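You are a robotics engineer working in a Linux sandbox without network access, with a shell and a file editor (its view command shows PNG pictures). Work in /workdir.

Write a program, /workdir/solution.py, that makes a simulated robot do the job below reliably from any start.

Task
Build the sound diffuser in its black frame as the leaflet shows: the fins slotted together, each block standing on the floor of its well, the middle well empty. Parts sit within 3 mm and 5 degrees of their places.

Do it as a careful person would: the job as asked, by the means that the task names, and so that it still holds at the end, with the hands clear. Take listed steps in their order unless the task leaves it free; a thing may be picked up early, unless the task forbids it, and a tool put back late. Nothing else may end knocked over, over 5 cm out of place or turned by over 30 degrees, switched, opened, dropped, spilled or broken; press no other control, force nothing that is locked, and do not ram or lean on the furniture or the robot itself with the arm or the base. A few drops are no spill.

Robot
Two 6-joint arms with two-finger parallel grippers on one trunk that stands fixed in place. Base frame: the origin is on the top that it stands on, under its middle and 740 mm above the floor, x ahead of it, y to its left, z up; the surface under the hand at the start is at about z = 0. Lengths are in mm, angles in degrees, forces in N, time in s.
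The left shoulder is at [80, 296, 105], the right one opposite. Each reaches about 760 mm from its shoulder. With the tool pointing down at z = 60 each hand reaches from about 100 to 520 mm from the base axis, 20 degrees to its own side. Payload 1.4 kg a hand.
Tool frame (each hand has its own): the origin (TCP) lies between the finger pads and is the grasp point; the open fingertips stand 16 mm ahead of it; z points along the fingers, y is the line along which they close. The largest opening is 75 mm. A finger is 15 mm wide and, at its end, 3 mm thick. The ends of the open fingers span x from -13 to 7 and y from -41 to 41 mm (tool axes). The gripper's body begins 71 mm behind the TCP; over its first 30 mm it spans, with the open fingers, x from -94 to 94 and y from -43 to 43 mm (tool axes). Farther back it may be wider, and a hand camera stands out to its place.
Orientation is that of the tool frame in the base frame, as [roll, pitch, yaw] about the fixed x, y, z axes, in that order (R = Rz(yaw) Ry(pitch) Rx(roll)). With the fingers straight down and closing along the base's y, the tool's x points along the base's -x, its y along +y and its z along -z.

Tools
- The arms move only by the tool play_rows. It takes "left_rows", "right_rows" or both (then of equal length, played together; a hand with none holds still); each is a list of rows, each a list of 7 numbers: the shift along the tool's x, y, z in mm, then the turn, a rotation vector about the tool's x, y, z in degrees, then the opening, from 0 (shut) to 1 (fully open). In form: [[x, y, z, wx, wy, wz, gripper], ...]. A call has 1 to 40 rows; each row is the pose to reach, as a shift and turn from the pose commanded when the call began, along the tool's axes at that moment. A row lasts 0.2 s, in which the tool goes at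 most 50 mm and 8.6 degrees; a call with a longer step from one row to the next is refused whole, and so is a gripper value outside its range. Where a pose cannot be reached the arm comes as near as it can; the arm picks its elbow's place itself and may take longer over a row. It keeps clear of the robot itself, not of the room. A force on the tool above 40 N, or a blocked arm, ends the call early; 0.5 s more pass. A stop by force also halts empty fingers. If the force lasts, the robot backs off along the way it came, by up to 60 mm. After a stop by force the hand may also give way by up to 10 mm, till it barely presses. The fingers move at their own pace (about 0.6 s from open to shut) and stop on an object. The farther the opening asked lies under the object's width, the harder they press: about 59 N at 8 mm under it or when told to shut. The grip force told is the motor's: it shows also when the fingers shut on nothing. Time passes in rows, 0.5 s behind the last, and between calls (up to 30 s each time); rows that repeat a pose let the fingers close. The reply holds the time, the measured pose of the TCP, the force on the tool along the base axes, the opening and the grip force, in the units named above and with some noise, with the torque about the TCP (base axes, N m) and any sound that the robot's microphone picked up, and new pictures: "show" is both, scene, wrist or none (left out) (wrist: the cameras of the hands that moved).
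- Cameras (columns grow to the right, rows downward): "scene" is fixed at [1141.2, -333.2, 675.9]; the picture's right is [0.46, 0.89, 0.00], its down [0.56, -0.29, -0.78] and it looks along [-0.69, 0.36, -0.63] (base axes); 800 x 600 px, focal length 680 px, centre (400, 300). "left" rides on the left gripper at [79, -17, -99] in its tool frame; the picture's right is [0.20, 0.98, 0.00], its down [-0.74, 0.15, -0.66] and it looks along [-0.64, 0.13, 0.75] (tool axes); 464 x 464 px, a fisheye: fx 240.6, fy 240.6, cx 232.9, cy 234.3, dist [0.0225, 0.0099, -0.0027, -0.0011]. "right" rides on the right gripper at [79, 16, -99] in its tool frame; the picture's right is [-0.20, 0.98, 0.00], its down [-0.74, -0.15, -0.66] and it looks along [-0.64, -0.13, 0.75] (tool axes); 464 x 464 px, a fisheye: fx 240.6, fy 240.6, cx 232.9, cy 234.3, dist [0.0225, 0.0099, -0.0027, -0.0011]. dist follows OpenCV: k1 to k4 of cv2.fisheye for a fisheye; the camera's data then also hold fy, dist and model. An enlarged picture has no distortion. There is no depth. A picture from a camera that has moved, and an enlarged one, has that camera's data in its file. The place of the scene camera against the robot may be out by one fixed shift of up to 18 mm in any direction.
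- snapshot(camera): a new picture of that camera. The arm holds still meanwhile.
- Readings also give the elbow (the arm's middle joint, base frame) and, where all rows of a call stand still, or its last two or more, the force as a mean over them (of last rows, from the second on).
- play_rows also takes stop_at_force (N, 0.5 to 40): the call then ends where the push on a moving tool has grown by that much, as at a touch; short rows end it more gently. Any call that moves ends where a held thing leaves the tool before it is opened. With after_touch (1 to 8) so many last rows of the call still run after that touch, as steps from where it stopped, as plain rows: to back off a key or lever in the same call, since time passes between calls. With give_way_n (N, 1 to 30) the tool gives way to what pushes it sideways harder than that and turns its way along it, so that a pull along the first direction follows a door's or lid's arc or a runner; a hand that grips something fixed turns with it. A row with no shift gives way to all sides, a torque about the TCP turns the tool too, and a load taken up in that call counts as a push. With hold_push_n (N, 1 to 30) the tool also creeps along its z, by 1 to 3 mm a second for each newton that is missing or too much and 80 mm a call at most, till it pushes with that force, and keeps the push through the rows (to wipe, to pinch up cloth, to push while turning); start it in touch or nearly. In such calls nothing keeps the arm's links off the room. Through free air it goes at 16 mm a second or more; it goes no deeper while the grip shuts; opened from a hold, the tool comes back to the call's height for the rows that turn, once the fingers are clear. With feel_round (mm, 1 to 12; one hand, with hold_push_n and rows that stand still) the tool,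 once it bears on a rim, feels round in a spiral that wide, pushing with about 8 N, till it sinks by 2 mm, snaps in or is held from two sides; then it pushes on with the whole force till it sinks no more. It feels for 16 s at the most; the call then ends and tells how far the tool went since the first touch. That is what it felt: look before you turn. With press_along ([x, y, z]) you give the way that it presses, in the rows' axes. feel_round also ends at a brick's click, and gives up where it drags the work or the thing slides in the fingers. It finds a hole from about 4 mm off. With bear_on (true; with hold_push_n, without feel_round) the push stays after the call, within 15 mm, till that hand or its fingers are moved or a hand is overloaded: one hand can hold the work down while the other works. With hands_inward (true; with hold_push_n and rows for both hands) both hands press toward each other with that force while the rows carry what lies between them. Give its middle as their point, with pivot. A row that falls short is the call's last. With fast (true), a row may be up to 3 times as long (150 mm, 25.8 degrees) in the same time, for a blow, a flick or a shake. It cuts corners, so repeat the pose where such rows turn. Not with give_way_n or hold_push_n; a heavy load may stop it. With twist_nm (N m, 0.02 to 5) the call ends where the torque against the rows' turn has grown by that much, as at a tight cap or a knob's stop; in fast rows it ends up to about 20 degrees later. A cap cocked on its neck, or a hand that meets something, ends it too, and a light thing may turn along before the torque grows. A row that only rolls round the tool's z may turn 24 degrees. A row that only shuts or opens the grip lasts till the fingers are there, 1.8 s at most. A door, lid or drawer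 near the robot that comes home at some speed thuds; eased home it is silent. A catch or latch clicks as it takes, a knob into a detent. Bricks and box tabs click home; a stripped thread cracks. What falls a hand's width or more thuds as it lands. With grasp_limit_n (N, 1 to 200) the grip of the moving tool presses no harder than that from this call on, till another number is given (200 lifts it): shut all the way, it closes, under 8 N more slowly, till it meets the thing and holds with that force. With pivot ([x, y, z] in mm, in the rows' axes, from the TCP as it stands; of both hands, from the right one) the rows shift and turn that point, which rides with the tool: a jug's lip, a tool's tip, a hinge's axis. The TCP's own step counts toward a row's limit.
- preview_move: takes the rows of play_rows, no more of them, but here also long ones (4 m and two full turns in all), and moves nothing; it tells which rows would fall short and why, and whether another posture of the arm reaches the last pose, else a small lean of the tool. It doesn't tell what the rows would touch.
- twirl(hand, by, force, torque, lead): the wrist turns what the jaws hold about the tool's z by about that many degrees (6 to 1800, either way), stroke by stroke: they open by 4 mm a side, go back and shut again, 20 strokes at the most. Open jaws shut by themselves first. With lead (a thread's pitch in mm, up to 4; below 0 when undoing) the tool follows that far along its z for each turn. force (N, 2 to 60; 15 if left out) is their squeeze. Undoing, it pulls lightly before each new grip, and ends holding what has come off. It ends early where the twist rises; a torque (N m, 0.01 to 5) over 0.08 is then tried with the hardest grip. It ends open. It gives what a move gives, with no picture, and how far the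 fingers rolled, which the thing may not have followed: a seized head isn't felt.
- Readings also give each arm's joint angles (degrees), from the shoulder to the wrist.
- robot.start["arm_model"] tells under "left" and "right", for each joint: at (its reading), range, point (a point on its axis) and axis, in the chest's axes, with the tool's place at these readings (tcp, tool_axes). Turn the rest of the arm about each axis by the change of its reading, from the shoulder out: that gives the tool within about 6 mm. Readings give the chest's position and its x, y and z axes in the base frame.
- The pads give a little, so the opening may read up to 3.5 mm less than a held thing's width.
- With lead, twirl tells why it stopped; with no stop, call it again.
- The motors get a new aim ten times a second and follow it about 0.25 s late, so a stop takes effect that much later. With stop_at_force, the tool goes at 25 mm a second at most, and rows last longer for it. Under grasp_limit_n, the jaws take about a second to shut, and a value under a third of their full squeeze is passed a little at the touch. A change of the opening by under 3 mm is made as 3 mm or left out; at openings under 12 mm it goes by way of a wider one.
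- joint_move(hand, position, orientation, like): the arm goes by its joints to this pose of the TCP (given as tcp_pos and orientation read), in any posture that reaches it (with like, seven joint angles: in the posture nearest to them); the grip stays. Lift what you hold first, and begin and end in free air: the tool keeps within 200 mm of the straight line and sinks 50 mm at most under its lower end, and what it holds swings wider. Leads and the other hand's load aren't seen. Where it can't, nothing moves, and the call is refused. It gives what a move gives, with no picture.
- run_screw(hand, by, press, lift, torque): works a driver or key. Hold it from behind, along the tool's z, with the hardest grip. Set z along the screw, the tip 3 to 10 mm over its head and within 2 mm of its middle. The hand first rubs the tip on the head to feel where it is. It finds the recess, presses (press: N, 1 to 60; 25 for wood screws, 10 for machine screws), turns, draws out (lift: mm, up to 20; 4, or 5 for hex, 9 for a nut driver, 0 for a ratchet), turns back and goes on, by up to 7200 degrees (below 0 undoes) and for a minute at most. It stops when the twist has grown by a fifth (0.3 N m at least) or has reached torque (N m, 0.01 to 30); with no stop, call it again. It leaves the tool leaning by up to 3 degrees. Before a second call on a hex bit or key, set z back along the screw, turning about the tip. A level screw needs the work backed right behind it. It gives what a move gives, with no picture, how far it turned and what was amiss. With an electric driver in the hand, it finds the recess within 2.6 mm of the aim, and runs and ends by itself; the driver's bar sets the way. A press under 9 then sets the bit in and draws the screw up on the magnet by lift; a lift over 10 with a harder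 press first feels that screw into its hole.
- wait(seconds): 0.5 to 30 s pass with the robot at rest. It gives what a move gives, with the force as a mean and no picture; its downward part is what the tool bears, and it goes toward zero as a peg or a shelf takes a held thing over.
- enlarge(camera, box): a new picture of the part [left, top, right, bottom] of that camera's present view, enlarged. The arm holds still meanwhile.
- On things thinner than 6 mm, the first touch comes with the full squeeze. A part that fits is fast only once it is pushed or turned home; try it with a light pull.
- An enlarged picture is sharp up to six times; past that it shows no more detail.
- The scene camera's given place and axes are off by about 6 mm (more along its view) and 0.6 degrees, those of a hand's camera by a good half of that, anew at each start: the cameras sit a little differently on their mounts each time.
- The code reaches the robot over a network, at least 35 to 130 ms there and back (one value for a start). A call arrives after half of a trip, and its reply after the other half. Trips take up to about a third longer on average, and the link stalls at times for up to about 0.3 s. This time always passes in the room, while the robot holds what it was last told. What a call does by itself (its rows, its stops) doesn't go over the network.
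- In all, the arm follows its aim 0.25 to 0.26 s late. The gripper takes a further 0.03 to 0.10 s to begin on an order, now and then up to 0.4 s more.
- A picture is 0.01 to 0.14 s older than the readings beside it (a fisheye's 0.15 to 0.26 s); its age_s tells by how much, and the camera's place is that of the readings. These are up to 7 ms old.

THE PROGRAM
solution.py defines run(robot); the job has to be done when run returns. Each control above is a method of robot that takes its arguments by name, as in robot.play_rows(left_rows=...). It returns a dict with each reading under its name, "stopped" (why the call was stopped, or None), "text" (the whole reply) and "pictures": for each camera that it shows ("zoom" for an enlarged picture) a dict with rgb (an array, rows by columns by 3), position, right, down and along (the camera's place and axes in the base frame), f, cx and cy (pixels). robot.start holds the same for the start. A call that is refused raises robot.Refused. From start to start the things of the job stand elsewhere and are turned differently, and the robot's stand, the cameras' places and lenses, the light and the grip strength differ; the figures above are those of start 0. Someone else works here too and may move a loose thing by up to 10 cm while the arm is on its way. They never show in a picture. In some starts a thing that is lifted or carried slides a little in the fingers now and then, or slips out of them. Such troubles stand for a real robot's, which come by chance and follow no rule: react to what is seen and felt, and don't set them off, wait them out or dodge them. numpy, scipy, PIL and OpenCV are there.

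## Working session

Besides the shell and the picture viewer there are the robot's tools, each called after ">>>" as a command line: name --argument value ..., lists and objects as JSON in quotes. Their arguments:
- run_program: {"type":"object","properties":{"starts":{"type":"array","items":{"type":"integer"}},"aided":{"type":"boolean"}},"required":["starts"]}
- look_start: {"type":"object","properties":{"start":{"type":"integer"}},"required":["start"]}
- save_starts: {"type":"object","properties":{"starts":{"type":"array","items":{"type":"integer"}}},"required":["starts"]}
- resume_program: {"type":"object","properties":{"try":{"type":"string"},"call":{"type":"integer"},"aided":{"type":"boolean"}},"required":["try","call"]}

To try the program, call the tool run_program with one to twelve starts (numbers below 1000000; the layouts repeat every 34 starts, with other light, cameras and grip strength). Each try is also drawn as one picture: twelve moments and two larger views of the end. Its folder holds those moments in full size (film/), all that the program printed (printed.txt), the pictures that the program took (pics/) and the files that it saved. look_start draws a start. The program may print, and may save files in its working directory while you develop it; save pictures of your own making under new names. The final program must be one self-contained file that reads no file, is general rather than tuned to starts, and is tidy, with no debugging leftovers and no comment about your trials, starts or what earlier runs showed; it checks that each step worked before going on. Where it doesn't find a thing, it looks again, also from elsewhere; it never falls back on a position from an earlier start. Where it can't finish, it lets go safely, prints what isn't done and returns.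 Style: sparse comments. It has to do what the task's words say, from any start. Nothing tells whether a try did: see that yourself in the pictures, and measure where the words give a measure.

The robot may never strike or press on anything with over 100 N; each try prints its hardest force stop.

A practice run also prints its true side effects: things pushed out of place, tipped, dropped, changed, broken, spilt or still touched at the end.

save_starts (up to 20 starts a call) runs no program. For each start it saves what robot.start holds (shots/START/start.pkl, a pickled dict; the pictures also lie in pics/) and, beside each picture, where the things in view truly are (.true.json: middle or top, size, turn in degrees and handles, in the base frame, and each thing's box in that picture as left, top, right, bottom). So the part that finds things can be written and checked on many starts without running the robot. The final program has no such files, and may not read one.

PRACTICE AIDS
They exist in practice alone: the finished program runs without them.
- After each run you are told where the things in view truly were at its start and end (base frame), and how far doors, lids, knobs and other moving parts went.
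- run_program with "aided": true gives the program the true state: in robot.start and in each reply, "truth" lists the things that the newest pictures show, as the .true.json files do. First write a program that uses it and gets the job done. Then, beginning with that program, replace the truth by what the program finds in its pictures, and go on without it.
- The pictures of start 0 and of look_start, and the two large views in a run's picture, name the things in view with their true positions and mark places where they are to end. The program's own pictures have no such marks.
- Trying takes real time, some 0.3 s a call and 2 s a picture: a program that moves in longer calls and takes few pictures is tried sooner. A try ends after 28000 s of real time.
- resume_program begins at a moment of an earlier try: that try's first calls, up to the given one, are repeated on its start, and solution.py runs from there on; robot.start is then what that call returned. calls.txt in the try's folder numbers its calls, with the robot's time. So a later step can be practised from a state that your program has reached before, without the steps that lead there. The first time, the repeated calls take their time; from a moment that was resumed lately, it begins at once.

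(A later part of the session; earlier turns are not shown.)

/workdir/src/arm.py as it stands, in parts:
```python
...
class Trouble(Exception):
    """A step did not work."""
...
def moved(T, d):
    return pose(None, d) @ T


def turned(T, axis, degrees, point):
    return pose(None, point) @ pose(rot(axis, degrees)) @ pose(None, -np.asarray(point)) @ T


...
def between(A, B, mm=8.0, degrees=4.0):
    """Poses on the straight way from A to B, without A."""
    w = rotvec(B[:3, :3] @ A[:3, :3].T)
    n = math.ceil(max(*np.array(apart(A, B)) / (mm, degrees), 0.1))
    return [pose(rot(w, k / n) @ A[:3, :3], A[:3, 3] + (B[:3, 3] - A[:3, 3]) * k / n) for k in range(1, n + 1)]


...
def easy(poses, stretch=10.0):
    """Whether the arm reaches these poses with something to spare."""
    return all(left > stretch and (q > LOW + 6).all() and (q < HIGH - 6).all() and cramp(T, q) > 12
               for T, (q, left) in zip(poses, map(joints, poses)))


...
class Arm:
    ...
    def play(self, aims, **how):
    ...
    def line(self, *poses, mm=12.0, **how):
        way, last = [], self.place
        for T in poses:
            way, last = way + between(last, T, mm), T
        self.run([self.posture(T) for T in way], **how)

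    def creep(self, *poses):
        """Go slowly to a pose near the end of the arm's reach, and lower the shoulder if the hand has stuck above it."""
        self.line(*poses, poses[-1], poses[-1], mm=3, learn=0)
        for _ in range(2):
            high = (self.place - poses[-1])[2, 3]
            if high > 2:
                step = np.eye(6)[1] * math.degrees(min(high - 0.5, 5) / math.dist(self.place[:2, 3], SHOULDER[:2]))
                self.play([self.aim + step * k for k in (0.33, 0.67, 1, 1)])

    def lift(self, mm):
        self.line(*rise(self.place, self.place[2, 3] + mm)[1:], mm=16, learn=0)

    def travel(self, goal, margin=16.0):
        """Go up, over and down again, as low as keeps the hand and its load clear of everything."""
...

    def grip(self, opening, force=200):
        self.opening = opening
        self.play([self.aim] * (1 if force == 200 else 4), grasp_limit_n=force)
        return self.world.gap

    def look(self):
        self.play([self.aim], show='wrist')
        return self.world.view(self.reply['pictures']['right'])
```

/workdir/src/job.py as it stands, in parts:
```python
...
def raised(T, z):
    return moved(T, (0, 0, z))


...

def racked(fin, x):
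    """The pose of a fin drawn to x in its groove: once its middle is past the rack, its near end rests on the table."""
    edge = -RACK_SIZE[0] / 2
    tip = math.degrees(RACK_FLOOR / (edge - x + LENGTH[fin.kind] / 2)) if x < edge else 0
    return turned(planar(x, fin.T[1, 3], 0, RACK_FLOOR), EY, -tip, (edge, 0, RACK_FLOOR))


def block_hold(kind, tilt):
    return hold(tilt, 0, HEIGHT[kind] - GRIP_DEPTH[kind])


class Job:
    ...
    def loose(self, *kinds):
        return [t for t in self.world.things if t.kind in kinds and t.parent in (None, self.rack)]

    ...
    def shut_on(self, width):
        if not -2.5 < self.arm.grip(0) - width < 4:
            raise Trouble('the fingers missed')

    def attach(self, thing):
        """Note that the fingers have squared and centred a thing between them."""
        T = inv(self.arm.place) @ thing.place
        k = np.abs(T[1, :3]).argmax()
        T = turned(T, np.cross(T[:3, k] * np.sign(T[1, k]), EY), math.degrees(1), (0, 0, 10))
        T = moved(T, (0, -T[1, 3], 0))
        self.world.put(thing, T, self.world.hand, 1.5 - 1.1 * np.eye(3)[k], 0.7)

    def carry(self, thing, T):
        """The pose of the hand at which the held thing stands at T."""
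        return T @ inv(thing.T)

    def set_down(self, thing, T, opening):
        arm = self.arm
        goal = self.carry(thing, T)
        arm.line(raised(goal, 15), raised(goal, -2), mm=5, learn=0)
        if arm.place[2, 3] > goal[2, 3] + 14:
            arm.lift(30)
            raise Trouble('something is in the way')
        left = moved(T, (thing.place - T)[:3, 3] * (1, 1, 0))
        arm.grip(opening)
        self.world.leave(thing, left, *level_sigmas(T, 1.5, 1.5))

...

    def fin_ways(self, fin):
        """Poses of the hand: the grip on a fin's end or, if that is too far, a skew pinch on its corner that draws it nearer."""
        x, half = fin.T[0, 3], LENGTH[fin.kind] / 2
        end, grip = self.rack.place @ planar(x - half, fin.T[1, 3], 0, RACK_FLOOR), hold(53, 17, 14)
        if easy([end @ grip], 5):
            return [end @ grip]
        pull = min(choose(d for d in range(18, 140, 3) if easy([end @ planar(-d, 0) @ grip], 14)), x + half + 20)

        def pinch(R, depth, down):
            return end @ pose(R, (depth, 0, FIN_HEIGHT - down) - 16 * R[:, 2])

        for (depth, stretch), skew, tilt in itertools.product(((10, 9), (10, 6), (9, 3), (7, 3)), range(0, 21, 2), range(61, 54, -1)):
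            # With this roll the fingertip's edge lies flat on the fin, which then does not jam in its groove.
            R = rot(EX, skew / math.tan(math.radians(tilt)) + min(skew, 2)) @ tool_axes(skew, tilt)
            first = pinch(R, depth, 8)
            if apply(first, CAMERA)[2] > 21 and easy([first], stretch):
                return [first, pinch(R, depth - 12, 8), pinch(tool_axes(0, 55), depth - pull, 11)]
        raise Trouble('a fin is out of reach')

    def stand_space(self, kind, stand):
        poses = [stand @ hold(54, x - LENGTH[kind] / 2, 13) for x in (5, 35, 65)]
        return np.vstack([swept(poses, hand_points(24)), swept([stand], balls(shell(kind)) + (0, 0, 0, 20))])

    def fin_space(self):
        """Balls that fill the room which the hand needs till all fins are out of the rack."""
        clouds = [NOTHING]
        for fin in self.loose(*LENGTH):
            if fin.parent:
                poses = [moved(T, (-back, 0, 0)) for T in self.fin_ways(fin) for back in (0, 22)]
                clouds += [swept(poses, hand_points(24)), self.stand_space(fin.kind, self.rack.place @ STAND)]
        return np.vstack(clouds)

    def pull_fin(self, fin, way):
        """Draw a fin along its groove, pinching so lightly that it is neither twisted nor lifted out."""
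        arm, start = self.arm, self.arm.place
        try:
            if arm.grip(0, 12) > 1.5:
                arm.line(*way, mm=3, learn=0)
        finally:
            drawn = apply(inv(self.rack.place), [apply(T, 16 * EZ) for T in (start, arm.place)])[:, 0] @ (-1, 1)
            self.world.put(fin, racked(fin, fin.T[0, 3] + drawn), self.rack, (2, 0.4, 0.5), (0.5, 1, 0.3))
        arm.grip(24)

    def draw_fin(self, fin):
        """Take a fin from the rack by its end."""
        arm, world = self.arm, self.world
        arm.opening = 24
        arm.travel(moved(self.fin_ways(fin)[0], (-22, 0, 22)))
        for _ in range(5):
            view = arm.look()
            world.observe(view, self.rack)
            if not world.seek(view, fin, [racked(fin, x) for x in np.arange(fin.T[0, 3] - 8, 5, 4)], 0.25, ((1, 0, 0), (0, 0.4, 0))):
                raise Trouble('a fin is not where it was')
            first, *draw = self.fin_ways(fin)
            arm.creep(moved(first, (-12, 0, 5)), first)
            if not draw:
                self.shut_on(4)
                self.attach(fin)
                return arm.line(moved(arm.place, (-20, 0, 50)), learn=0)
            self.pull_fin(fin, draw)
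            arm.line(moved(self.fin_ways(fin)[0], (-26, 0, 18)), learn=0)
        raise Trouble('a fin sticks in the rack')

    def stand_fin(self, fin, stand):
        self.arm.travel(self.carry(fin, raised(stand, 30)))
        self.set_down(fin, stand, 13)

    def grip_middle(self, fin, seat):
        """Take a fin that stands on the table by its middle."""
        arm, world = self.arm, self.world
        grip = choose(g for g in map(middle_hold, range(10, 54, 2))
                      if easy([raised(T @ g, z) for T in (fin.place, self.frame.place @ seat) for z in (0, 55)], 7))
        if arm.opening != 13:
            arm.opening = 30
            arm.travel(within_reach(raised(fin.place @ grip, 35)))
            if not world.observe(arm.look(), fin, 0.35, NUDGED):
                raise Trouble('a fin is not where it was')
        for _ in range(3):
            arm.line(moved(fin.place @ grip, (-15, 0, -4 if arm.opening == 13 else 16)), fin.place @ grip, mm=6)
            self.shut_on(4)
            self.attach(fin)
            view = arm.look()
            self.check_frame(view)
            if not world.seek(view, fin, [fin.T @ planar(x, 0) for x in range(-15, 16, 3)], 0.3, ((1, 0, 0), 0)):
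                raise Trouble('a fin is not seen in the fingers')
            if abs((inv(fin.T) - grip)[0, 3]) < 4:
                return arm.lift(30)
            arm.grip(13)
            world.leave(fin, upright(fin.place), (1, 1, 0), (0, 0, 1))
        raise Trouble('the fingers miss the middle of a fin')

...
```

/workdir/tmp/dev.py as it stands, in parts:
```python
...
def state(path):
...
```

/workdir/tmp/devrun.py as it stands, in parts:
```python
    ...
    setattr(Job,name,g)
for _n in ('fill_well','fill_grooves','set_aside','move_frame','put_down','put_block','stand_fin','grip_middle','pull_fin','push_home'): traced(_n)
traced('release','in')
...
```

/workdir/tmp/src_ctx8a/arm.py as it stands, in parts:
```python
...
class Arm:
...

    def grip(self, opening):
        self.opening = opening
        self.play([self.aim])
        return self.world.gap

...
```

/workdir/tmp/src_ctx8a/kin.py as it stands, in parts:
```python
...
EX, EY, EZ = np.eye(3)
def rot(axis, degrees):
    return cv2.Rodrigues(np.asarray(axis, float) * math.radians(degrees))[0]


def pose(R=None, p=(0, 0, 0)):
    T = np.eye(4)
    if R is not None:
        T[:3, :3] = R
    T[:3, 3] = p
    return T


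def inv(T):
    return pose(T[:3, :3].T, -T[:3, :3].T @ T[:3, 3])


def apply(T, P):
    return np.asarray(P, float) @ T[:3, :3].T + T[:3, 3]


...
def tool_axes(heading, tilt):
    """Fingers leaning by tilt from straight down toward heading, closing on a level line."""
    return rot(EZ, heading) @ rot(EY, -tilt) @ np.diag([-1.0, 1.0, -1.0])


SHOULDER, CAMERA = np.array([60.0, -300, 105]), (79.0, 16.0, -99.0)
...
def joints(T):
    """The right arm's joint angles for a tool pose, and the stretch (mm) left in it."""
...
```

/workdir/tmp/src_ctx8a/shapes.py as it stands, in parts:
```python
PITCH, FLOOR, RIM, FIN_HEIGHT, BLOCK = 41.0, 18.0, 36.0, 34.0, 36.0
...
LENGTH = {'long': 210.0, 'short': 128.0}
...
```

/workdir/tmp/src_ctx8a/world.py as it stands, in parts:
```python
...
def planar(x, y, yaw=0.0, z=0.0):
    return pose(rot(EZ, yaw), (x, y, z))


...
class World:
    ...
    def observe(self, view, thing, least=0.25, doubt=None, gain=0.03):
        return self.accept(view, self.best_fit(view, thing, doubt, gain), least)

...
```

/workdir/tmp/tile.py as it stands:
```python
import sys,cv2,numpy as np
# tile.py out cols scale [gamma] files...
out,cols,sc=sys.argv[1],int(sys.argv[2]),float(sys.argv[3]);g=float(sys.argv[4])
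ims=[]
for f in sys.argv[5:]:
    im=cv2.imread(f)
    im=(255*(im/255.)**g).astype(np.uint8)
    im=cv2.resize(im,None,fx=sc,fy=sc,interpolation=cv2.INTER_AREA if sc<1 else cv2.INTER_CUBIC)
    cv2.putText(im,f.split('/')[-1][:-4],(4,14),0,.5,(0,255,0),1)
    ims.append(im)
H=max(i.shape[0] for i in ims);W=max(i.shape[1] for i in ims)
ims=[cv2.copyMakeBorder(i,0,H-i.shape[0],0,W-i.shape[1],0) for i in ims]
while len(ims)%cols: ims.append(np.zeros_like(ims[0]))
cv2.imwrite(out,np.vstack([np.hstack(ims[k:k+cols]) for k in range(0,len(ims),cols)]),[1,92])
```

>>> run_program --starts '[1,7,2,5]'

```text
start 1: the program ran to its end; ended at 298 s after 138 calls; force stops 0; side effects: none; picture: runs/035_start1/film.png
truly, at the start (base frame, mm): diffuser frame middle [513.0, -19.0, 18.0], turned -5.0 degrees; long fin middle [760.0, 37.0, 22.0], turned 0.0 degrees; long fin middle [760.0, 75.0, 22.0], turned 0.0 degrees; short fin middle [760.0, -115.0, 22.0], turned 0.0 degrees; short fin middle [760.0, -77.0, 22.0], turned 0.0 degrees; short fin middle [760.0, -39.0, 22.0], turned 0.0 degrees; short fin middle [760.0, -1.0, 22.0], turned 0.0 degrees; maple diffuser block middle [310.0, -174.0, 25.0], turned 34.0 degrees; maple diffuser block middle [245.0, -181.0, 25.0], turned 0.0 degrees; maple diffuser block middle [173.0, -186.0, 25.0], turned 22.0 degrees; maple diffuser block middle [324.0, -103.0, 25.0], turned 17.0 degrees; bamboo diffuser block middle [273.0, -44.0, 34.0], turned -5.0 degrees; bamboo diffuser block middle [270.0, 88.0, 34.0], turned -35.0 degrees; bamboo diffuser block middle [123.0, -122.0, 34.0], turned -20.0 degrees; padauk diffuser block middle [338.0, 21.0, 43.0], turned -2.0 degrees; padauk diffuser block middle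 [280.0, 20.0, 43.0], turned -1.0 degrees
truly, at the end (base frame, mm): diffuser frame middle [488.0, -224.0, 18.0], turned -14.0 degrees; long fin middle [493.0, -203.0, 35.0], turned -14.0 degrees; long fin middle [665.0, 81.0, 24.0], turned 3.0 degrees; short fin middle [760.0, -115.0, 22.0], turned 0.0 degrees; short fin middle [760.0, -77.0, 22.0], turned 0.0 degrees; short fin middle [760.0, -39.0, 22.0], turned 0.0 degrees; short fin middle [760.0, -1.0, 22.0], turned 0.0 degrees; maple diffuser block middle [310.0, -174.0, 25.0], turned 34.0 degrees; maple diffuser block middle [245.0, -181.0, 25.0], turned 0.0 degrees; maple diffuser block middle [173.0, -186.0, 25.0], turned 22.0 degrees; maple diffuser block middle [324.0, -103.0, 25.0], turned 17.0 degrees; bamboo diffuser block middle [273.0, -44.0, 34.0], turned -5.0 degrees; bamboo diffuser block middle [270.0, 88.0, 34.0], turned -35.0 degrees; bamboo diffuser block middle [123.0, -122.0, 34.0], turned -20.0 degrees; padauk diffuser block middle [338.0, 21.0, 43.0], turned -2.0 degrees; padauk diffuser block middle [280.0, 20.0, 43.0], turned -1.0 degrees
trouble at 35 the frame is not where it was
trouble at 78 stopped in row 8 (right hand): the held thing left the tool; the comma
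trouble at 93 stopped in row 12 (right hand): the held thing left the tool; the comm
trouble at 113 a fin is not where it was
trouble at 125 a fin is not where it was
trouble at 137 a fin is not where it was

start 7: the program ran to its end; ended at 545 s after 267 calls; force stops 0; side effects: none; picture: runs/035_start7/film.png
truly, at the start (base frame, mm): diffuser frame middle [512.0, -30.0, 18.0], turned 9.0 degrees; long fin middle [760.0, 37.0, 22.0], turned 0.0 degrees; long fin middle [760.0, 75.0, 22.0], turned 0.0 degrees; short fin middle [760.0, -115.0, 22.0], turned 0.0 degrees; short fin middle [760.0, -77.0, 22.0], turned 0.0 degrees; short fin middle [760.0, -39.0, 22.0], turned 0.0 degrees; short fin middle [760.0, -1.0, 22.0], turned 0.0 degrees; maple diffuser block middle [411.0, -215.0, 25.0], turned 32.0 degrees; maple diffuser block middle [297.0, -174.0, 25.0], turned -25.0 degrees; maple diffuser block middle [204.0, -163.0, 25.0], turned -2.0 degrees; maple diffuser block middle [327.0, -75.0, 25.0], turned 4.0 degrees; bamboo diffuser block middle [269.0, -49.0, 34.0], turned 4.0 degrees; bamboo diffuser block middle [181.0, -28.0, 34.0], turned 4.0 degrees; bamboo diffuser block middle [112.0, -80.0, 34.0], turned -34.0 degrees; padauk diffuser block middle [322.0, 60.0, 43.0], turned 13.0 degrees; padauk diffuser block middle [256.0, 90.0, 43.0], turned 13.0 degrees
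truly, at the end (base frame, mm): diffuser frame middle [483.0, -215.0, 18.0], turned -10.0 degrees; long fin middle [487.0, -195.0, 35.0], turned -11.0 degrees; long fin middle [479.0, -235.0, 35.0], turned -10.0 degrees; short fin middle [544.0, -226.0, 35.0], turned 80.0 degrees; short fin middle [504.0, -219.0, 35.0], turned 80.0 degrees; short fin middle [463.0, -211.0, 35.0], turned 80.0 degrees; short fin middle [769.0, -2.0, 22.0], turned 0.0 degrees; maple diffuser block middle [237.0, -236.0, 25.0], turned 19.0 degrees; maple diffuser block middle [297.0, -174.0, 25.0], turned -25.0 degrees; maple diffuser block middle [204.0, -163.0, 25.0], turned -2.0 degrees; maple diffuser block middle [327.0, -75.0, 25.0], turned 4.0 degrees; bamboo diffuser block middle [269.0, -49.0, 34.0], turned 4.0 degrees; bamboo diffuser block middle [112.0, -80.0, 34.0], turned -34.0 degrees; padauk diffuser block middle [322.0, 60.0, 43.0], turned 13.0 degrees; padauk diffuser block middle [256.0, 90.0, 43.0], turned 13.0 degrees; padauk diffuser block middle [188.0, 39.0, 43.0], turned -14.0 degrees
trouble at 11 a maple block is not where it was
trouble at 200 stopped in row 8 (right hand): the held thing left the tool; the comma
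trouble at 216 stopped in row 5 (right hand): the held thing left the tool; the comma
trouble at 234 a fin is not where it was
trouble at 246 a fin is out of reach
trouble at 256 a fin is out of reach
trouble at 266 a fin is out of reach

start 2: the program ran to its end; ended at 204 s after 99 calls; force stops 0; side effects: none; picture: runs/035_start2/film.png
truly, at the start (base frame, mm): diffuser frame middle [499.0, -57.0, 18.0], turned -24.0 degrees; long fin middle [760.0, 37.0, 22.0], turned 0.0 degrees; long fin middle [760.0, 75.0, 22.0], turned 0.0 degrees; short fin middle [760.0, -115.0, 22.0], turned 0.0 degrees; short fin middle [760.0, -77.0, 22.0], turned 0.0 degrees; short fin middle [760.0, -39.0, 22.0], turned 0.0 degrees; short fin middle [760.0, -1.0, 22.0], turned 0.0 degrees; maple diffuser block middle [386.0, -212.0, 25.0], turned 22.0 degrees; maple diffuser block middle [267.0, -203.0, 25.0], turned -11.0 degrees; maple diffuser block middle [220.0, -137.0, 25.0], turned -14.0 degrees; maple diffuser block middle [329.0, -20.0, 25.0], turned 14.0 degrees; bamboo diffuser block middle [270.0, -52.0, 34.0], turned 0.0 degrees; bamboo diffuser block middle [184.0, -17.0, 34.0], turned 18.0 degrees; bamboo diffuser block middle [127.0, -152.0, 34.0], turned -20.0 degrees; padauk diffuser block middle [319.0, 42.0, 43.0], turned 7.0 degrees; padauk diffuser block middle [253.0, 28.0, 43.0], turned 4.0 degrees
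truly, at the end (base frame, mm): diffuser frame middle [480.0, -213.0, 18.0], turned -13.0 degrees; long fin middle [484.0, -192.0, 35.0], turned -13.0 degrees; long fin middle [660.0, 86.0, 12.0], turned 6.0 degrees; short fin middle [760.0, -115.0, 22.0], turned 0.0 degrees; short fin middle [760.0, -77.0, 22.0], turned 0.0 degrees; short fin middle [760.0, -39.0, 22.0], turned 0.0 degrees; short fin middle [760.0, -1.0, 22.0], turned 0.0 degrees; maple diffuser block middle [310.0, -132.0, 25.0], turned 33.0 degrees; maple diffuser block middle [267.0, -203.0, 25.0], turned -11.0 degrees; maple diffuser block middle [329.0, -20.0, 25.0], turned 14.0 degrees; bamboo diffuser block middle [270.0, -52.0, 34.0], turned 0.0 degrees; bamboo diffuser block middle [184.0, -17.0, 34.0], turned 18.0 degrees; bamboo diffuser block middle [127.0, -152.0, 34.0], turned -20.0 degrees; padauk diffuser block middle [319.0, 42.0, 43.0], turned 7.0 degrees; padauk diffuser block middle [253.0, 28.0, 43.0], turned 4.0 degrees; padauk diffuser block middle [219.0, 126.0, 43.0], turned -29.0 degrees
trouble at 88 stopped in row 5 (right hand): the held thing left the tool; the comma
END ValueError('min() iterable argument is empty') main:1653 proceed:1638 work:1651 g:1610 fill_grooves:1476

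start 5: the program ran to its end; ended at 455 s after 232 calls; force stops 0; side effects: none; picture: runs/035_start5/film.png
truly, at the start (base frame, mm): diffuser frame middle [489.0, -33.0, 18.0], turned -2.0 degrees; long fin middle [760.0, 37.0, 22.0], turned 0.0 degrees; long fin middle [760.0, 75.0, 22.0], turned 0.0 degrees; short fin middle [760.0, -115.0, 22.0], turned 0.0 degrees; short fin middle [760.0, -77.0, 22.0], turned 0.0 degrees; short fin middle [760.0, -39.0, 22.0], turned 0.0 degrees; short fin middle [760.0, -1.0, 22.0], turned 0.0 degrees; maple diffuser block middle [430.0, -169.0, 25.0], turned 32.0 degrees; maple diffuser block middle [289.0, -106.0, 25.0], turned 15.0 degrees; maple diffuser block middle [297.0, -236.0, 25.0], turned 35.0 degrees; maple diffuser block middle [329.0, -21.0, 25.0], turned -7.0 degrees; bamboo diffuser block middle [243.0, 50.0, 34.0], turned 19.0 degrees; bamboo diffuser block middle [225.0, -51.0, 34.0], turned -6.0 degrees; bamboo diffuser block middle [132.0, -155.0, 34.0], turned -23.0 degrees; padauk diffuser block middle [425.0, 129.0, 43.0], turned 4.0 degrees; padauk diffuser block middle [328.0, 41.0, 43.0], turned 17.0 degrees
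truly, at the end (base frame, mm): diffuser frame middle [484.0, -213.0, 18.0], turned -11.0 degrees; long fin middle [488.0, -192.0, 35.0], turned -11.0 degrees; long fin middle [481.0, -233.0, 35.0], turned -11.0 degrees; short fin middle [545.0, -224.0, 35.0], turned 79.0 degrees; short fin middle [505.0, -217.0, 35.0], turned 79.0 degrees; short fin middle [464.0, -208.0, 35.0], turned 79.0 degrees; short fin middle [424.0, -201.0, 35.0], turned 79.0 degrees; maple diffuser block middle [220.0, -180.0, 25.0], turned 36.0 degrees; maple diffuser block middle [289.0, -106.0, 25.0], turned 15.0 degrees; maple diffuser block middle [297.0, -236.0, 25.0], turned 35.0 degrees; maple diffuser block middle [329.0, -21.0, 25.0], turned -7.0 degrees; bamboo diffuser block middle [243.0, 50.0, 34.0], turned 19.0 degrees; bamboo diffuser block middle [225.0, -51.0, 34.0], turned -6.0 degrees; bamboo diffuser block middle [132.0, -155.0, 34.0], turned -23.0 degrees; padauk diffuser block middle [150.0, -41.0, 43.0], turned -19.0 degrees; padauk diffuser block middle [328.0, 41.0, 43.0], turned 17.0 degrees
DONE
```

```bash
cd /workdir && for s in 1 7 2 5; do echo "--- $s"; grep -nE "crept|pull_fin|seek (long|short)|TROUBLE|limit" -A0 runs/035_start$s/log.txt | grep -v "fit " | cut -c1-210 | grep -vE "seek (long|short) True ([0-9]+ ){11}from" | head -44; done
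```

```text
--- 1
123:     seek long True 48 51 53 55 from [ 0. 57.  5.] to [ 2.36 57.    5.  ] [ 0.   -0.26  0.  ]
--
127:     crept miss [-2.01  1.94 -0.19] [ 0.02  0.1  -0.05] stretch 13.0
128:=== pull_fin ('long', array([777.23,  40.75,   5.  ]))
129:#22 t49 play_rows 4 [('grasp_limit_n', 12)] F [-5.9 -2.6  0.2] gap 4.6 14.6 
--
137:     seek long True 43 42 46 48 43 42 40 41 37 36 20 18 21 20 20 21 21 20 from [-57.46  57.     4.67] to [-53.81  56.91   4.79] [ 0.09 -2.95  0.06]
--
140:     crept miss [-1.41  1.73  1.85] [-0.06 -0.24  0.02] stretch 6.7
--
156:!!! TROUBLE the frame is not where it was g:1610 fill_grooves:1480 g:1610 grip_middle:1443 check_frame:1142
--
--
383:     seek long True 52 52 53 52 from [ 0. 95.  5.] to [-0.99 94.98  5.  ] [ 0.   -0.06  0.  ]
--
386:     crept miss [-1.07  1.94  1.88] [ 0.17 -0.02 -0.01] stretch 11.8
387:=== pull_fin ('long', array([773.96,  79.58,   5.  ]))
388:#77 t151 play_rows 4 [('grasp_limit_n', 12)] F [-7.8 -4.   1.7] gap 5.9 44.7 
--
390:!!! TROUBLE stopped in row 8 (right hand): the held thing left the tool; the commanded pose is now the measured one pull_fin:1398 line:1565 line:916 run:899 play:884
--
556:     seek long True 31 37 40 40 41 44 44 47 from [-17.8   94.98   5.  ] to [ 2.26 95.08  5.11] [ 0.07  0.13 -0.01]
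--
559:     crept miss [-1.15  3.05  1.09] [0.22 0.01 0.09] stretch 9.0
560:=== pull_fin ('long', array([777.42,  79.41,   5.11]))
561:#92 t188 play_rows 4 [('grasp_limit_n', 12)] F [2.8 1.6 0.9] gap 5.9 13.6 
--
563:!!! TROUBLE stopped in row 12 (right hand): the held thing left the tool; the commanded pose is now the measured one pull_fin:1398 line:1565 line:916 run:899 play:884
--
737:     seek long True 27 29 27 31 35 33 36 40 43 44 44 45 from [-31.47  95.08   5.  ] to [ 3.46 95.05  4.99] [ 0.06 -0.43  0.03]
--
742:     crept miss [-1.3   3.2  -3.46] [-0.23  0.74  0.17] stretch 7.8
743:=== pull_fin ('long', array([778.83,  79.32,   4.99]))
744:#109 t230 play_rows 4 [('grasp_limit_n', 12)] F [ 8.7  7.2 -0.5] gap 7.6 27.2 
--
752:     seek long False 16 15 14 15 16 15 15 17 17 17 18 19 20 17 21 22 21 21 21 19 16 18 18 20 19 18 17 16 from [-95.7   95.05   3.48] to [-95.7   95.05   3.48] [ 0.  -1.9  0. ]
753:!!! TROUBLE a fin is not where it was proceed:1638 work:1651 g:1610 fill_grooves:1478 draw_fin:1413
--
929:     seek long False 19 19 18 18 19 19 19 18 19 19 19 20 19 18 17 15 16 14 15 15 16 16 14 14 15 15 15 12 from [-95.7   95.05   3.48] to [-95.7   95.05   3.48] [ 0.  -1.9  0. ]
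930:!!! TROUBLE a fin is not where it was proceed:1638 work:1651 g:1610 fill_grooves:1478 draw_fin:1413
--
1107:     seek long False 16 18 18 16 16 17 18 18 16 16 15 15 14 15 12 13 13 13 11 10 10 12 9 8 7 6 5 6 from [-95.7   95.05   3.48] to [-95.7   95.05   3.48] [ 0.  -1.9  0. ]
1108:!!! TROUBLE a fin is not where it was proceed:1638 work:1651 g:1610 fill_grooves:1478 draw_fin:1413
--- 7
116:!!! TROUBLE a maple block is not where it was move_frame:1331 clear:1322 g:1610 set_aside:1248 take_block:1216
--
323:     seek long True 50 52 56 57 from [ 0. 57.  5.] to [ 1.4  56.97  5.  ] [ 0.   -0.26  0.  ]
--
326:     crept miss [-1.51  2.61  0.76] [ 0.2  -0.27  0.01] stretch 10.4
327:=== pull_fin ('long', array([777.29,  46.03,   5.  ]))
328:#43 t99 play_rows 4 [('grasp_limit_n', 12)] F [-1.5 -1.2  1.9] gap 4.2 12.7 
--
336:     seek long True 50 51 52 53 54 53 45 44 24 24 22 21 20 23 22 21 21 21 19 19 from [-63.14  56.97   4.44] to [-59.18  56.84   4.49] [ 0.05 -2.72  0.09]
--
341:     crept miss [-2.36  2.06  0.62] [-0.09  0.07  0.22] stretch 7.3
--
--
394:     seek long True 54 55 55 53 from [ 0. 95.  5.] to [-1.62 94.93  5.  ] [0.   0.05 0.  ]
--
397:     crept miss [-1.65  1.47  1.6 ] [0.13 0.12 0.12] stretch 9.4
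398:=== pull_fin ('long', array([774.,  84.,   5.]))
399:#72 t155 play_rows 4 [('grasp_limit_n', 12)] F [-1.   0.3  1.4] gap 6.0 13.0 
--
407:     seek long True 44 51 50 56 56 56 55 55 45 44 43 24 24 26 21 18 17 17 18 17 18 18 15 16 15 16 0 0 0 from [-100.22   94.93    3.38] to [-91.2   94.75   3.56] [ 0.05 -1.76  0.17]
--
411:     crept miss [-2.38  1.82  1.54] [-0.03  0.05  0.21] stretch 6.0
--
--
464:     seek short True 46 47 47 47 from [  0. -95.   5.] to [  0.24 -95.03   5.  ] [ 0.   -0.17  0.  ]
--
467:     crept miss [-0.63  2.41  0.07] [-0.11 -0.05  0.06] stretch 25.6
468:=== pull_fin ('short', array([ 776.91, -106.35,    5.  ]))
469:#100 t212 play_rows 4 [('grasp_limit_n', 12)] F [-5.6 -1.8  0.1] gap 3.4 16.9 
--
477:     seek short True 51 53 52 53 51 51 53 from [-14.78 -95.03   5.  ] to [ -5.47 -95.26   4.85] [ 0.08 -0.57  0.13]
--
480:     crept miss [-1.51  2.34  0.09] [ 0.01 -0.01  0.09] stretch 31.1
481:=== pull_fin ('short', array([ 771.09, -106.81,    4.85]))
482:#106 t222 play_rows 4 [('grasp_limit_n', 12)] F [-6.  -2.2 -0.9] gap 3.6 11.7 
--
490:     seek short True 50 51 50 47 46 44 14 19 from [-18.5  -95.26   5.  ] to [-24.46 -95.11   4.97] [-0.04 -0.69  0.04]
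--
493:     crept miss [-1.83  2.43  0.61] [-0.03  0.05  0.22] stretch 18.0
--
--
570:     seek short True 49 51 49 47 from [  0. -57.   5.] to [ -3.17 -56.89   5.  ] [ 0.   -0.23  0.  ]
--
573:     crept miss [-1.44  2.09  0.82] [-0.1  -0.08  0.04] stretch 14.6
--- 2
171:     seek long True 36 41 41 39 from [ 0. 57.  5.] to [-2.39 56.99  5.  ] [0.   0.13 0.  ]
--
176:     crept miss [-2.19  1.99 -2.82] [-0.32  0.34  0.16] stretch 11.5
177:=== pull_fin ('long', array([759.98,  42.24,   5.  ]))
178:#43 t95 play_rows 4 [('grasp_limit_n', 12)] F [2.7 2.8 2. ] gap 3.5 14.0 
--
186:     seek long True 40 37 54 55 56 55 53 21 21 24 24 23 23 18 17 15 from [-47.44  56.99   5.  ] to [-41.71  56.79   5.02] [ 0.11 -0.25  0.14]
--
190:     crept miss [-0.87  3.1   1.84] [ 0.34 -0.17 -0.06] stretch 6.2
--
--
--
275:     seek long True 51 49 51 48 from [ 0. 95.  5.] to [-1.09 94.97  5.  ] [ 0.   -0.01  0.  ]
--
278:     crept miss [-0.76  2.26  0.65] [-0.06 -0.21 -0.05] stretch 10.4
279:=== pull_fin ('long', array([761.1 ,  80.37,   5.  ]))
280:#81 t165 play_rows 4 [('grasp_limit_n', 12)] F [2.  2.4 1. ] gap 5.3 13.4 
--
288:     seek long True 52 51 51 51 50 48 46 44 43 26 25 20 19 18 17 20 21 20 20 19 18 16 13 12 11 from [-85.18  94.97   3.74] to [-88.65  94.91   3.69] [ 0.02 -1.09 -0.14]
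--
291:     crept miss [-1.63  1.6   1.68] [-0.12 -0.1   0.09] stretch 14.7
--
294:!!! TROUBLE stopped in row 5 (right hand): the held thing left the tool; the commanded pose is now the measured one draw_fin:1419 line:1565 line:916 run:899 play:884
--- 5
162:     seek long True 35 38 36 37 from [ 0. 57.  5.] to [-2.1 57.   5. ] [0.   0.15 0.  ]
--
167:     crept miss [-1.64  2.94 -0.35] [-0.02  0.22  0.06] stretch 15.7
168:=== pull_fin ('long', array([760.14,  32.99,   5.  ]))
169:#43 t97 play_rows 4 [('grasp_limit_n', 12)] F [-3.2 -1.6 -0.4] gap 3.6 14.2 
--
177:     seek long True 33 42 42 45 46 47 45 43 20 21 20 20 19 19 from [-42.15  57.     5.  ] to [-34.32  56.76   5.04] [ 0.02 -0.6   0.19]
--
181:     crept miss [-0.81  3.43  1.44] [ 0.11 -0.04  0.27] stretch 32.3
182:=== pull_fin ('long', array([728.  ,  32.8 ,   5.04]))
183:#50 t110 play_rows 4 [('grasp_limit_n', 12)] F [-2.2 -0.5  1.7] gap 2.9 23.7 
--
191:     seek long True 41 51 49 51 49 48 44 41 39 37 36 20 17 16 16 from [-45.49  56.76   5.  ] to [-48.43  56.89   4.88] [ 0.02  0.11 -0.12]
--
194:     crept miss [-0.77  3.33  1.27] [ 0.23 -0.15  0.23] stretch 15.2
--
--
--
255:     seek long True 48 55 58 59 from [ 0. 95.  5.] to [ 1.02 94.98  5.  ] [ 0.   -0.24  0.  ]
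--
259:     crept miss [-0.61  2.2   0.78] [-0.05 -0.15  0.04] stretch 10.8
260:=== pull_fin ('long', array([763.79,  71.17,   5.  ]))
261:#82 t166 play_rows 4 [('grasp_limit_n', 12)] F [4.1 4.6 1.7] gap 5.0 14.1 
--
269:     seek long True 44 47 50 50 50 48 46 46 24 24 16 16 16 17 16 16 17 16 17 14 14 13 13 11 from [-79.1   94.98   3.91] to [-77.11  94.78   3.92] [ 0.11 -2.05  0.13]
--
273:     crept miss [-1.1   2.56  0.56] [0.16 0.01 0.03] stretch 11.3
--
--
--
334:     seek short True 47 47 46 46 from [  0. -95.   5.] to [ -3.81 -94.88   5.  ] [ 0.   -0.06  0.  ]
--
339:     crept miss [-0.85  1.92 -1.87] [-0.1   0.37  0.5 ] stretch 15.4
--
--
392:     seek short True 40 42 42 40 from [  0. -57.   5.] to [ -3.44 -56.88   5.  ] [ 0.   -0.12  0.  ]
--
396:     crept miss [0.41 1.67 1.85] [ 0.12 -0.35  0.09] stretch 31.6
397:=== pull_fin ('short', array([758.69, -80.29,   5.  ]))
398:#138 t275 play_rows 4 [('grasp_limit_n', 12)] F [-5.5 -2.6  0.8] gap 3.4 18.9 
--
406:     seek short True 43 46 46 46 49 46 44 45 from [-18.36 -56.88   5.  ] to [-13.35 -57.     4.94] [ 0.02 -0.47  0.02]
--
411:     crept miss [-1.29  1.37 -1.32] [-0.09  0.18  0.37] stretch 10.5
```

```bash
cd /workdir && sed -n 272,296p runs/035_start2/log.txt | cut -c1-200; sed -n 738,753p runs/035_start1/log.txt | cut -c1-200; ls runs/035_start2/v0[78]*; ls runs/035_start1/v1[01]*; python tmp/tile.py tmp/a.png 2 0.8 1 runs/035_start2/v078.jpg runs/035_start2/v085.jpg runs/035_start1/v113.jpg runs/035_start5/v047.jpg
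```

```text
#78 t158 play_rows 12  F [-9.8 -8.1 -0.4] gap 24.0 0.0 
#79 look at [634.8   73.32  64.03]
     fit rack q0.46 n326 [ 0.02 -1.16 -0.21] [-0.06 -0.09 -0.1 ]
     seek long True 51 49 51 48 from [ 0. 95.  5.] to [-1.09 94.97  5.  ] [ 0.   -0.01  0.  ]
#80 t163 play_rows 15  F [-6.7 -4.4 -0.5] gap 24.0 0.1 
     line to [652.84  75.95  38.9 ] miss [-0.76  2.26  0.65] [-0.06 -0.21 -0.05]
     crept miss [-0.76  2.26  0.65] [-0.06 -0.21 -0.05] stretch 10.4
=== pull_fin ('long', array([761.1 ,  80.37,   5.  ]))
#81 t165 play_rows 4 [('grasp_limit_n', 12)] F [2.  2.4 1. ] gap 5.3 13.4 
#82 t172 play_rows 30  F [ 5.8  4.9 -0.8] gap 3.7 7.6 
     line to [566.    79.93  37.18] miss [ 2.13 -0.55  2.56] [-0.02 -0.26 -0.19]
#83 t173 play_rows 1  F [ 0.4  0.5 -1.3] gap 23.8 0.1 
#84 t174 play_rows 2  F [7.2 7.7 0. ] gap 23.8 0.0 
     line to [554.42  79.97  51.42] miss [1.84 0.36 0.98] [-0.06 -0.51  0.11]
#85 look at [555.71  80.92  52.05]
     fit rack q0.48 n212 [ 0.3  -1.38  1.35] [ 0.07  0.07 -0.15]
     seek long True 52 51 51 51 50 48 46 44 43 26 25 20 19 18 17 20 21 20 20 19 18 16 13 12 11 from [-85.18  94.97   3.74] to [-88.65  94.91   3.69] [ 0.02 -1.09 -0.14]
#86 t178 play_rows 13  F [-4.9 -5.4 -0.3] gap 23.8 0.0 
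     line to [577.19  80.07  33.42] miss [-1.63  1.6   1.68] [-0.12 -0.1   0.09]
     crept miss [-1.63  1.6   1.68] [-0.12 -0.1   0.09] stretch 14.7
#87 t180 play_rows 1  F [-5.3 -6.9 -0.5] gap 3.1 55.8 
#88 t181 play_rows 5  F [-0.2 -0.5 -1.9] gap 0.0 43.0 stopped in row 5 (right hand): the held thing left the tool; the commanded pose is now the measured one
!!! TROUBLE stopped in row 5 (right hand): the held thing left the tool; the commanded pose is now the measured one draw_fin:1419 line:1565 line:916 run:899 play:884
=== saved 88 trouble
#90 t182 play_rows 1  F [-0.7 -0.6 -0.3] gap 0.0 43.1 
#106 t225 play_rows 24  F [-6.7 -3.   0. ] gap 24.1 0.1 
     line to [671.43  71.66  38.41] miss [-1.95  2.34  3.32] [ 0.16 -0.06  0.04]
#107 t226 play_rows 4  F [-5.  -3.9  1.1] gap 24.1 0.1 
#108 t228 play_rows 4  F [4.7 3.2 1.7] gap 24.1 0.1 
     crept miss [-1.3   3.2  -3.46] [-0.23  0.74  0.17] stretch 7.8
=== pull_fin ('long', array([778.83,  79.32,   4.99]))
#109 t230 play_rows 4 [('grasp_limit_n', 12)] F [ 8.7  7.2 -0.5] gap 7.6 27.2 
#110 t238 play_rows 36  F [-8.5 -9.4 -1. ] gap 3.6 13.5 
     line to [568.74  77.57  37.18] miss [ 1.48 -2.17  0.37] [-0.28  0.25 -0.2 ]
#111 t239 play_rows 1  F [ 0.6 -0.2  0.9] gap 23.8 0.0 
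#112 t240 play_rows 2  F [ 6.   5.6 -1.7] gap 23.8 0.1 
     line to [557.09  77.69  51.42] miss [-0.18 -1.08 -9.92] [-0.72  0.76  0.19]
#113 look at [556.91  77.2   42.3 ]
     fit rack q0.36 n191 [ 0.71 -0.96  1.6 ] [ 0.02 -0.33 -0.27]
     seek long False 16 15 14 15 16 15 15 17 17 17 18 19 20 17 21 22 21 21 21 19 16 18 18 20 19 18 17 16 from [-95.7   95.05   3.48] to [-95.7   95.05   3.48] [ 0.  -1.9  0. ]
!!! TROUBLE a fin is not where it was proceed:1638 work:1651 g:1610 fill_grooves:1478 draw_fin:1413
runs/035_start2/v070.jpg
runs/035_start2/v072.jpg
runs/035_start2/v074.jpg
runs/035_start2/v079.jpg
runs/035_start2/v085.jpg
runs/035_start1/v101.jpg
runs/035_start1/v103.jpg
runs/035_start1/v105.jpg
runs/035_start1/v113.jpg
runs/035_start1/v119.jpg[ WARN:0@0.006] global loadsave.cpp:275 findDecoder imread_('runs/035_start2/v078.jpg'): can't open/read file: check file path/integrity
Traceback (most recent call last):
  File "/workdir/tmp/tile.py", line 7, in <module>
    im=(255*(im/255.)**g).astype(np.uint8)
             ~~^~~~~
TypeError: unsupported operand type(s) for /: 'NoneType' and 'float'
```

```bash
cd /workdir && python tmp/tile.py tmp/a.png 2 0.8 1 runs/035_start2/v079.jpg runs/035_start2/v085.jpg runs/035_start1/v113.jpg runs/035_start5/v047.jpg
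```

```text
(no output)
```

View /workdir/tmp/a.png

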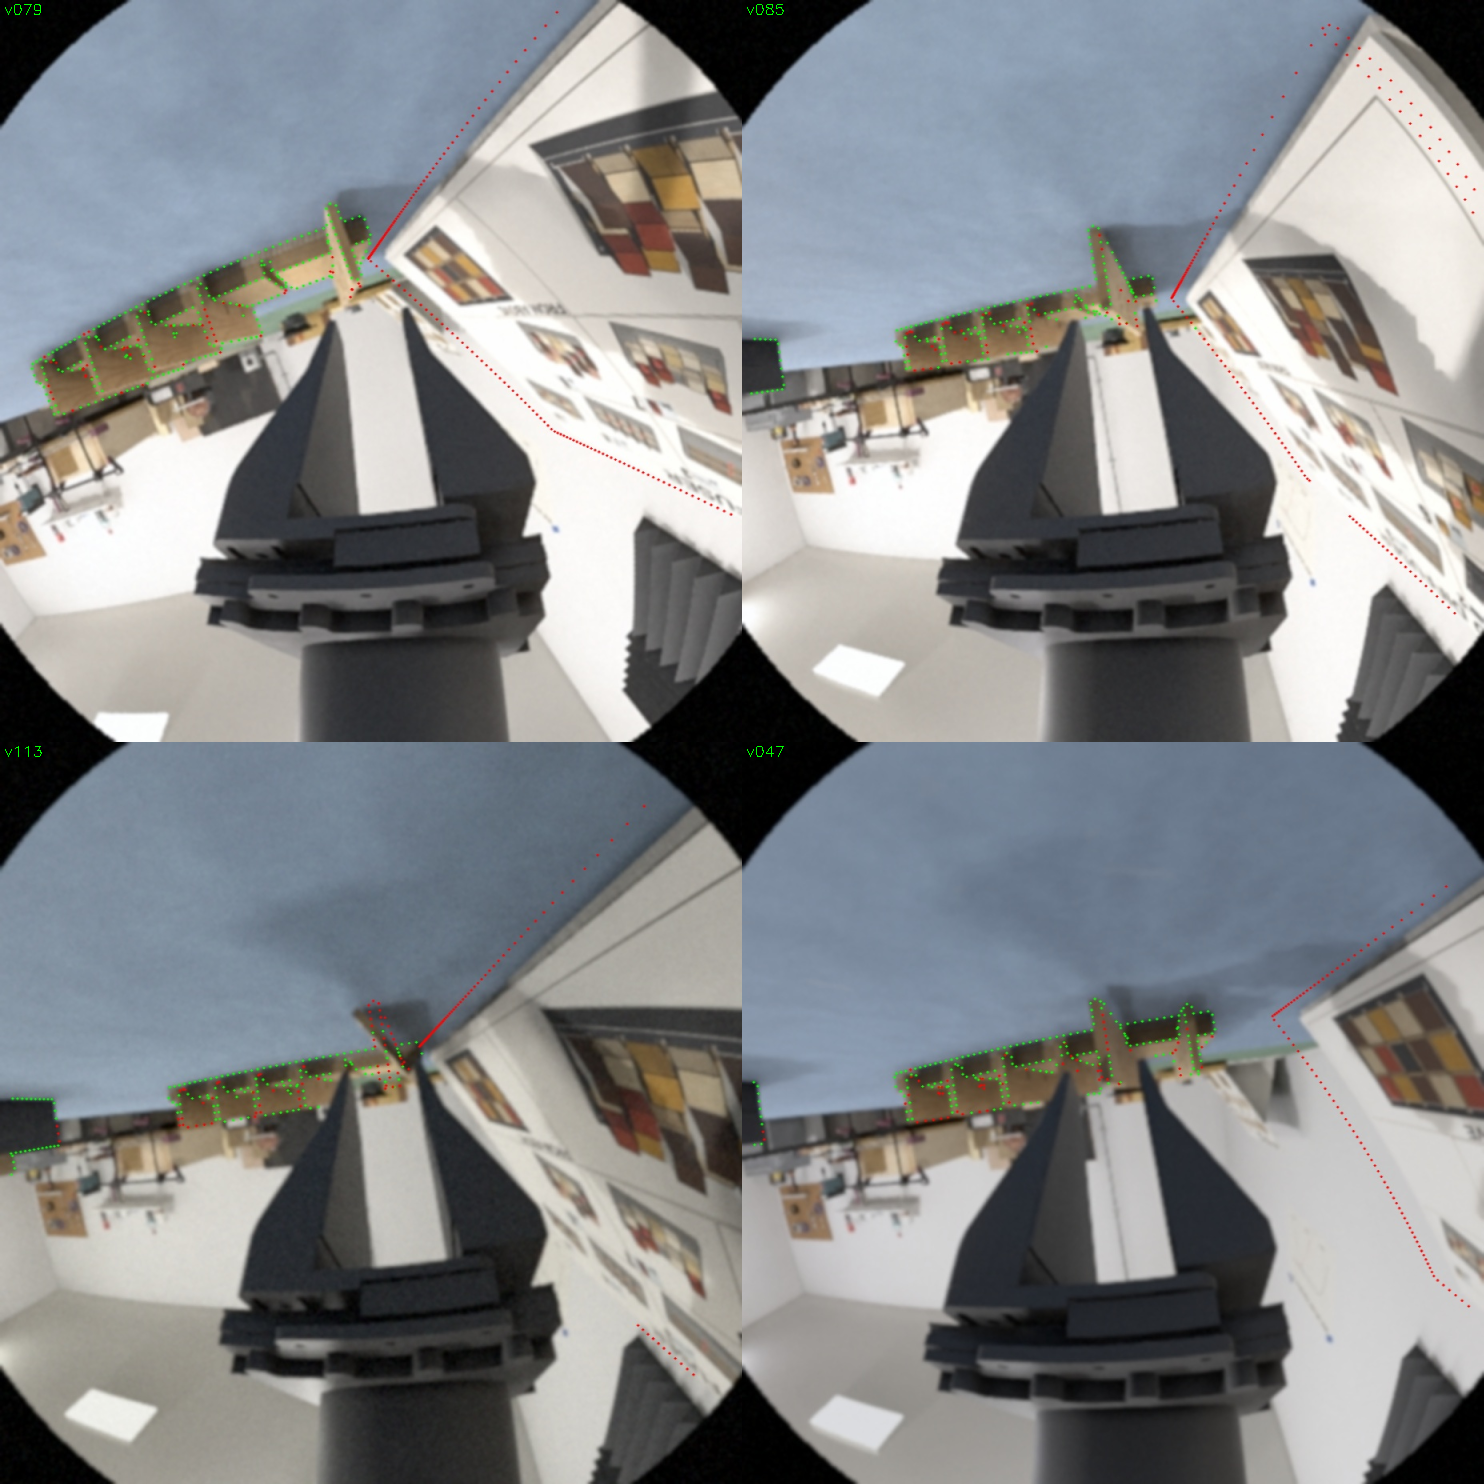

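```bash
cd /workdir && python - <<'EOF'
def sub(path, old, new):
    s=open(path).read(); assert s.count(old)==1,(path,old,s.count(old)); open(path,'w').write(s.replace(old,new))
A='src/arm.py';J='src/job.py'
sub(A,'''    def grip(self, opening, force=200):
        self.opening = opening
        self.play([self.aim] * (1 if force == 200 else 4), grasp_limit_n=force)
''','''    def grip(self, opening):
        self.opening = opening
        self.play([self.aim])
''')
s=open(A).read()
i=s.index('    def creep(self');j=s.index('    def lift(self')
s=s[:i]+'''    def creep(self, T):
        """Go slowly to a pose near the end of the arm's reach, and lower the shoulder if the hand has stuck above it."""
        self.line(T, T, T, mm=3, learn=0)
        for _ in range(2):
            high = (self.place - T)[2, 3]
            if high > 2.5:
                step = np.eye(6)[1] * math.degrees(min(high - 1, 5) / math.dist(T[:2, 3], SHOULDER[:2]))
                self.play([self.aim + step * k for k in (0.33, 0.67, 1, 1)])

'''+s[j:]
open(A,'w').write(s)
s=open(J).read()
i=s.index('def racked(');j=s.index('def block_hold(')
s=s[:i]+s[j:]
i=s.index('    def fin_ways(self');j=s.index('    def stand_space(self')
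s=s[:i]+'''    def fin_way(self, fin):
        """Poses of the hand that take a fin out of the rack. The farther it is, the less of its corner is pinched, and the more askew."""
        pinches = sorted(itertools.product((20, 17, 14, 12, 10, 8), range(0, 21, 2)), key=lambda p: p[1] - 1.5 * p[0])
        for (depth, skew), tilt in itertools.product(pinches, range(53, 62)):
            corner = fin.place @ planar(depth - LENGTH[fin.kind] / 2, 0, 0, FIN_HEIGHT - 2.5 - 0.6 * depth)
            # With this roll the fingertip's edge lies flat on the fin.
            R = rot(EX, skew / math.tan(math.radians(tilt)) + min(skew, 2)) @ tool_axes(skew, tilt)
            first, square = (corner @ pose(S, -16 * S[:, 2]) for S in (R, tool_axes(0, tilt)))
            if apply(first, CAMERA)[2] > 21 and easy([first], 6):
                out = moved(square, (-8 - 1.6 * skew, 0, 14))
                return [first, moved(first, (-0.5 * skew, 0, 2)), out, moved(out, (-20, 0, 45))]
        raise Trouble('a fin is out of reach')

'''+s[j:]
i=s.index('    def pull_fin(self');j=s.index('    def grip_middle(self')
s=s[:i]+'''    def draw_fin(self, fin):
        arm, world = self.arm, self.world
        arm.opening = 24
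        arm.travel(moved(self.fin_way(fin)[0], (-22, 0, 22)))
        view = arm.look()
        world.observe(view, self.rack)
        if not world.observe(view, fin):
            raise Trouble('a fin is not where it was')
        first, *out = self.fin_way(fin)
        arm.line(moved(first, (-11, 0, 5)), mm=4, learn=0)
        arm.creep(first)
        self.shut_on(4)
        self.attach(fin)
        arm.line(*out, mm=5, learn=0)

    def stand_fin(self, fin, stand):
        """Set a fin down far end first. It pivots in the pinch, which keeps the camera off the table."""
        self.arm.travel(self.carry(fin, raised(stand, 45)), 30)
        tilt = math.degrees(math.acos(-fin.T[2, 2]))
        fin.T = turned(fin.T, EY, min(53 - tilt, 0), (0, 0, 10))
        self.set_down(fin, stand, 13)

'''+s[j:]
s=s.replace("poses = [moved(T, (-back, 0, 0)) for T in self.fin_ways(fin) for back in (0, 22)]","poses = [moved(T, (-back, 0, 0)) for T in self.fin_way(fin)[:3] for back in (0, 22)]")
s=s.replace("arm.line(raised(goal, 15), raised(goal, -2), mm=5, learn=0)","arm.line(raised(goal, 15), raised(goal, -4), mm=5, learn=0)")
open(J,'w').write(s)
D='tmp/devrun.py'
s=open(D).read().replace("'pull_fin',","'draw_fin',");open(D,'w').write(s)
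EOF
cat > tmp/t60.py <<'EOF'
exec(open('/workdir/tmp/dev.py').read())
for p in sorted(glob.glob('runs/031_start*/state0[01]*.pkl')):
    job=state(p[5:]);out=[]
    for fin in job.loose(*LENGTH):
        try: w=job.fin_way(fin)
        except Trouble: out.append('XX');continue
        way=between(w[0],w[1],3)+between(w[1],w[2],3)+between(w[2],w[3],3)
        G=inv(fin.place)@w[0];tip=apply(G,16*EZ)
        out.append(f'[d{tip[0]+LENGTH[fin.kind]/2:.0f} t{math.degrees(math.acos(-w[2][2,2])):.0f} h{math.degrees(math.atan2(G[1,2],G[0,2])):.0f} st{joints(w[0])[1]:.0f} min{min(joints(T)[1] for T in way):.0f}]')
    print(p[9:15],*out)
F=inv(G) # fin in hand
T=inv(pose(tool_axes(0,60),(0,0,30)));print(math.degrees(math.acos(-T[2,2])), math.degrees(math.acos(-turned(T,EY,-7,(0,0,10))[2,2])))
EOF
python tmp/t60.py
```

```text
start0 [d20 t53 h-0 st20 min19] [d20 t54 h0 st9 min9] [d20 t56 h4 st7 min7] [d20 t55 h19 st6 min-2] [d20 t56 h7 st8 min2] [d20 t55 h21 st8 min-13]
start1 [d20 t55 h0 st8 min8] [d20 t57 h4 st7 min8] [d17 t57 h15 st8 min5] [d10 t58 h20 st8 min0] [d20 t55 h19 st6 min-8] [d10 t58 h20 st6 min-13]
start2 [d20 t53 h0 st9 min9] [d20 t56 h0 st6 min6] [d20 t57 h10 st7 min5] [d14 t57 h18 st6 min-1] [d20 t56 h13 st8 min-3] [d17 t54 h27 st6 min-20]
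start3 [d20 t53 h-0 st19 min19] [d20 t54 h-0 st9 min9] [d20 t56 h4 st7 min7] [d20 t55 h19 st6 min-2] [d20 t57 h4 st7 min5] [d20 t54 h22 st7 min-15]
start4 [d20 t53 h0 st14 min13] [d20 t55 h0 st7 min6] [d20 t57 h7 st8 min7] [d14 t58 h12 st6 min1] [d20 t56 h10 st7 min-2] [d17 t56 h21 st7 min-14]
start5 [d20 t53 h0 st10 min10] [d20 t56 h0 st7 min7] [d20 t57 h10 st8 min7] [d14 t57 h18 st7 min0] [d20 t57 h10 st7 min-0] [d17 t55 h24 st6 min-17]
start6 [d20 t53 h0 st17 min16] [d20 t54 h0 st7 min6] [d20 t57 h4 st8 min8] [d20 t55 h21 st7 min-2] [d20 t57 h7 st9 min4] [d20 t55 h21 st6 min-15]
start7 [d20 t55 h0 st6 min6] [d20 t57 h7 st8 min10] [d17 t57 h15 st6 min5] [d10 t58 h20 st6 min-0] [d20 t54 h22 st7 min-9] [d12 t56 h26 st7 min-15]
59.99999999999999 52.99999999999999
```

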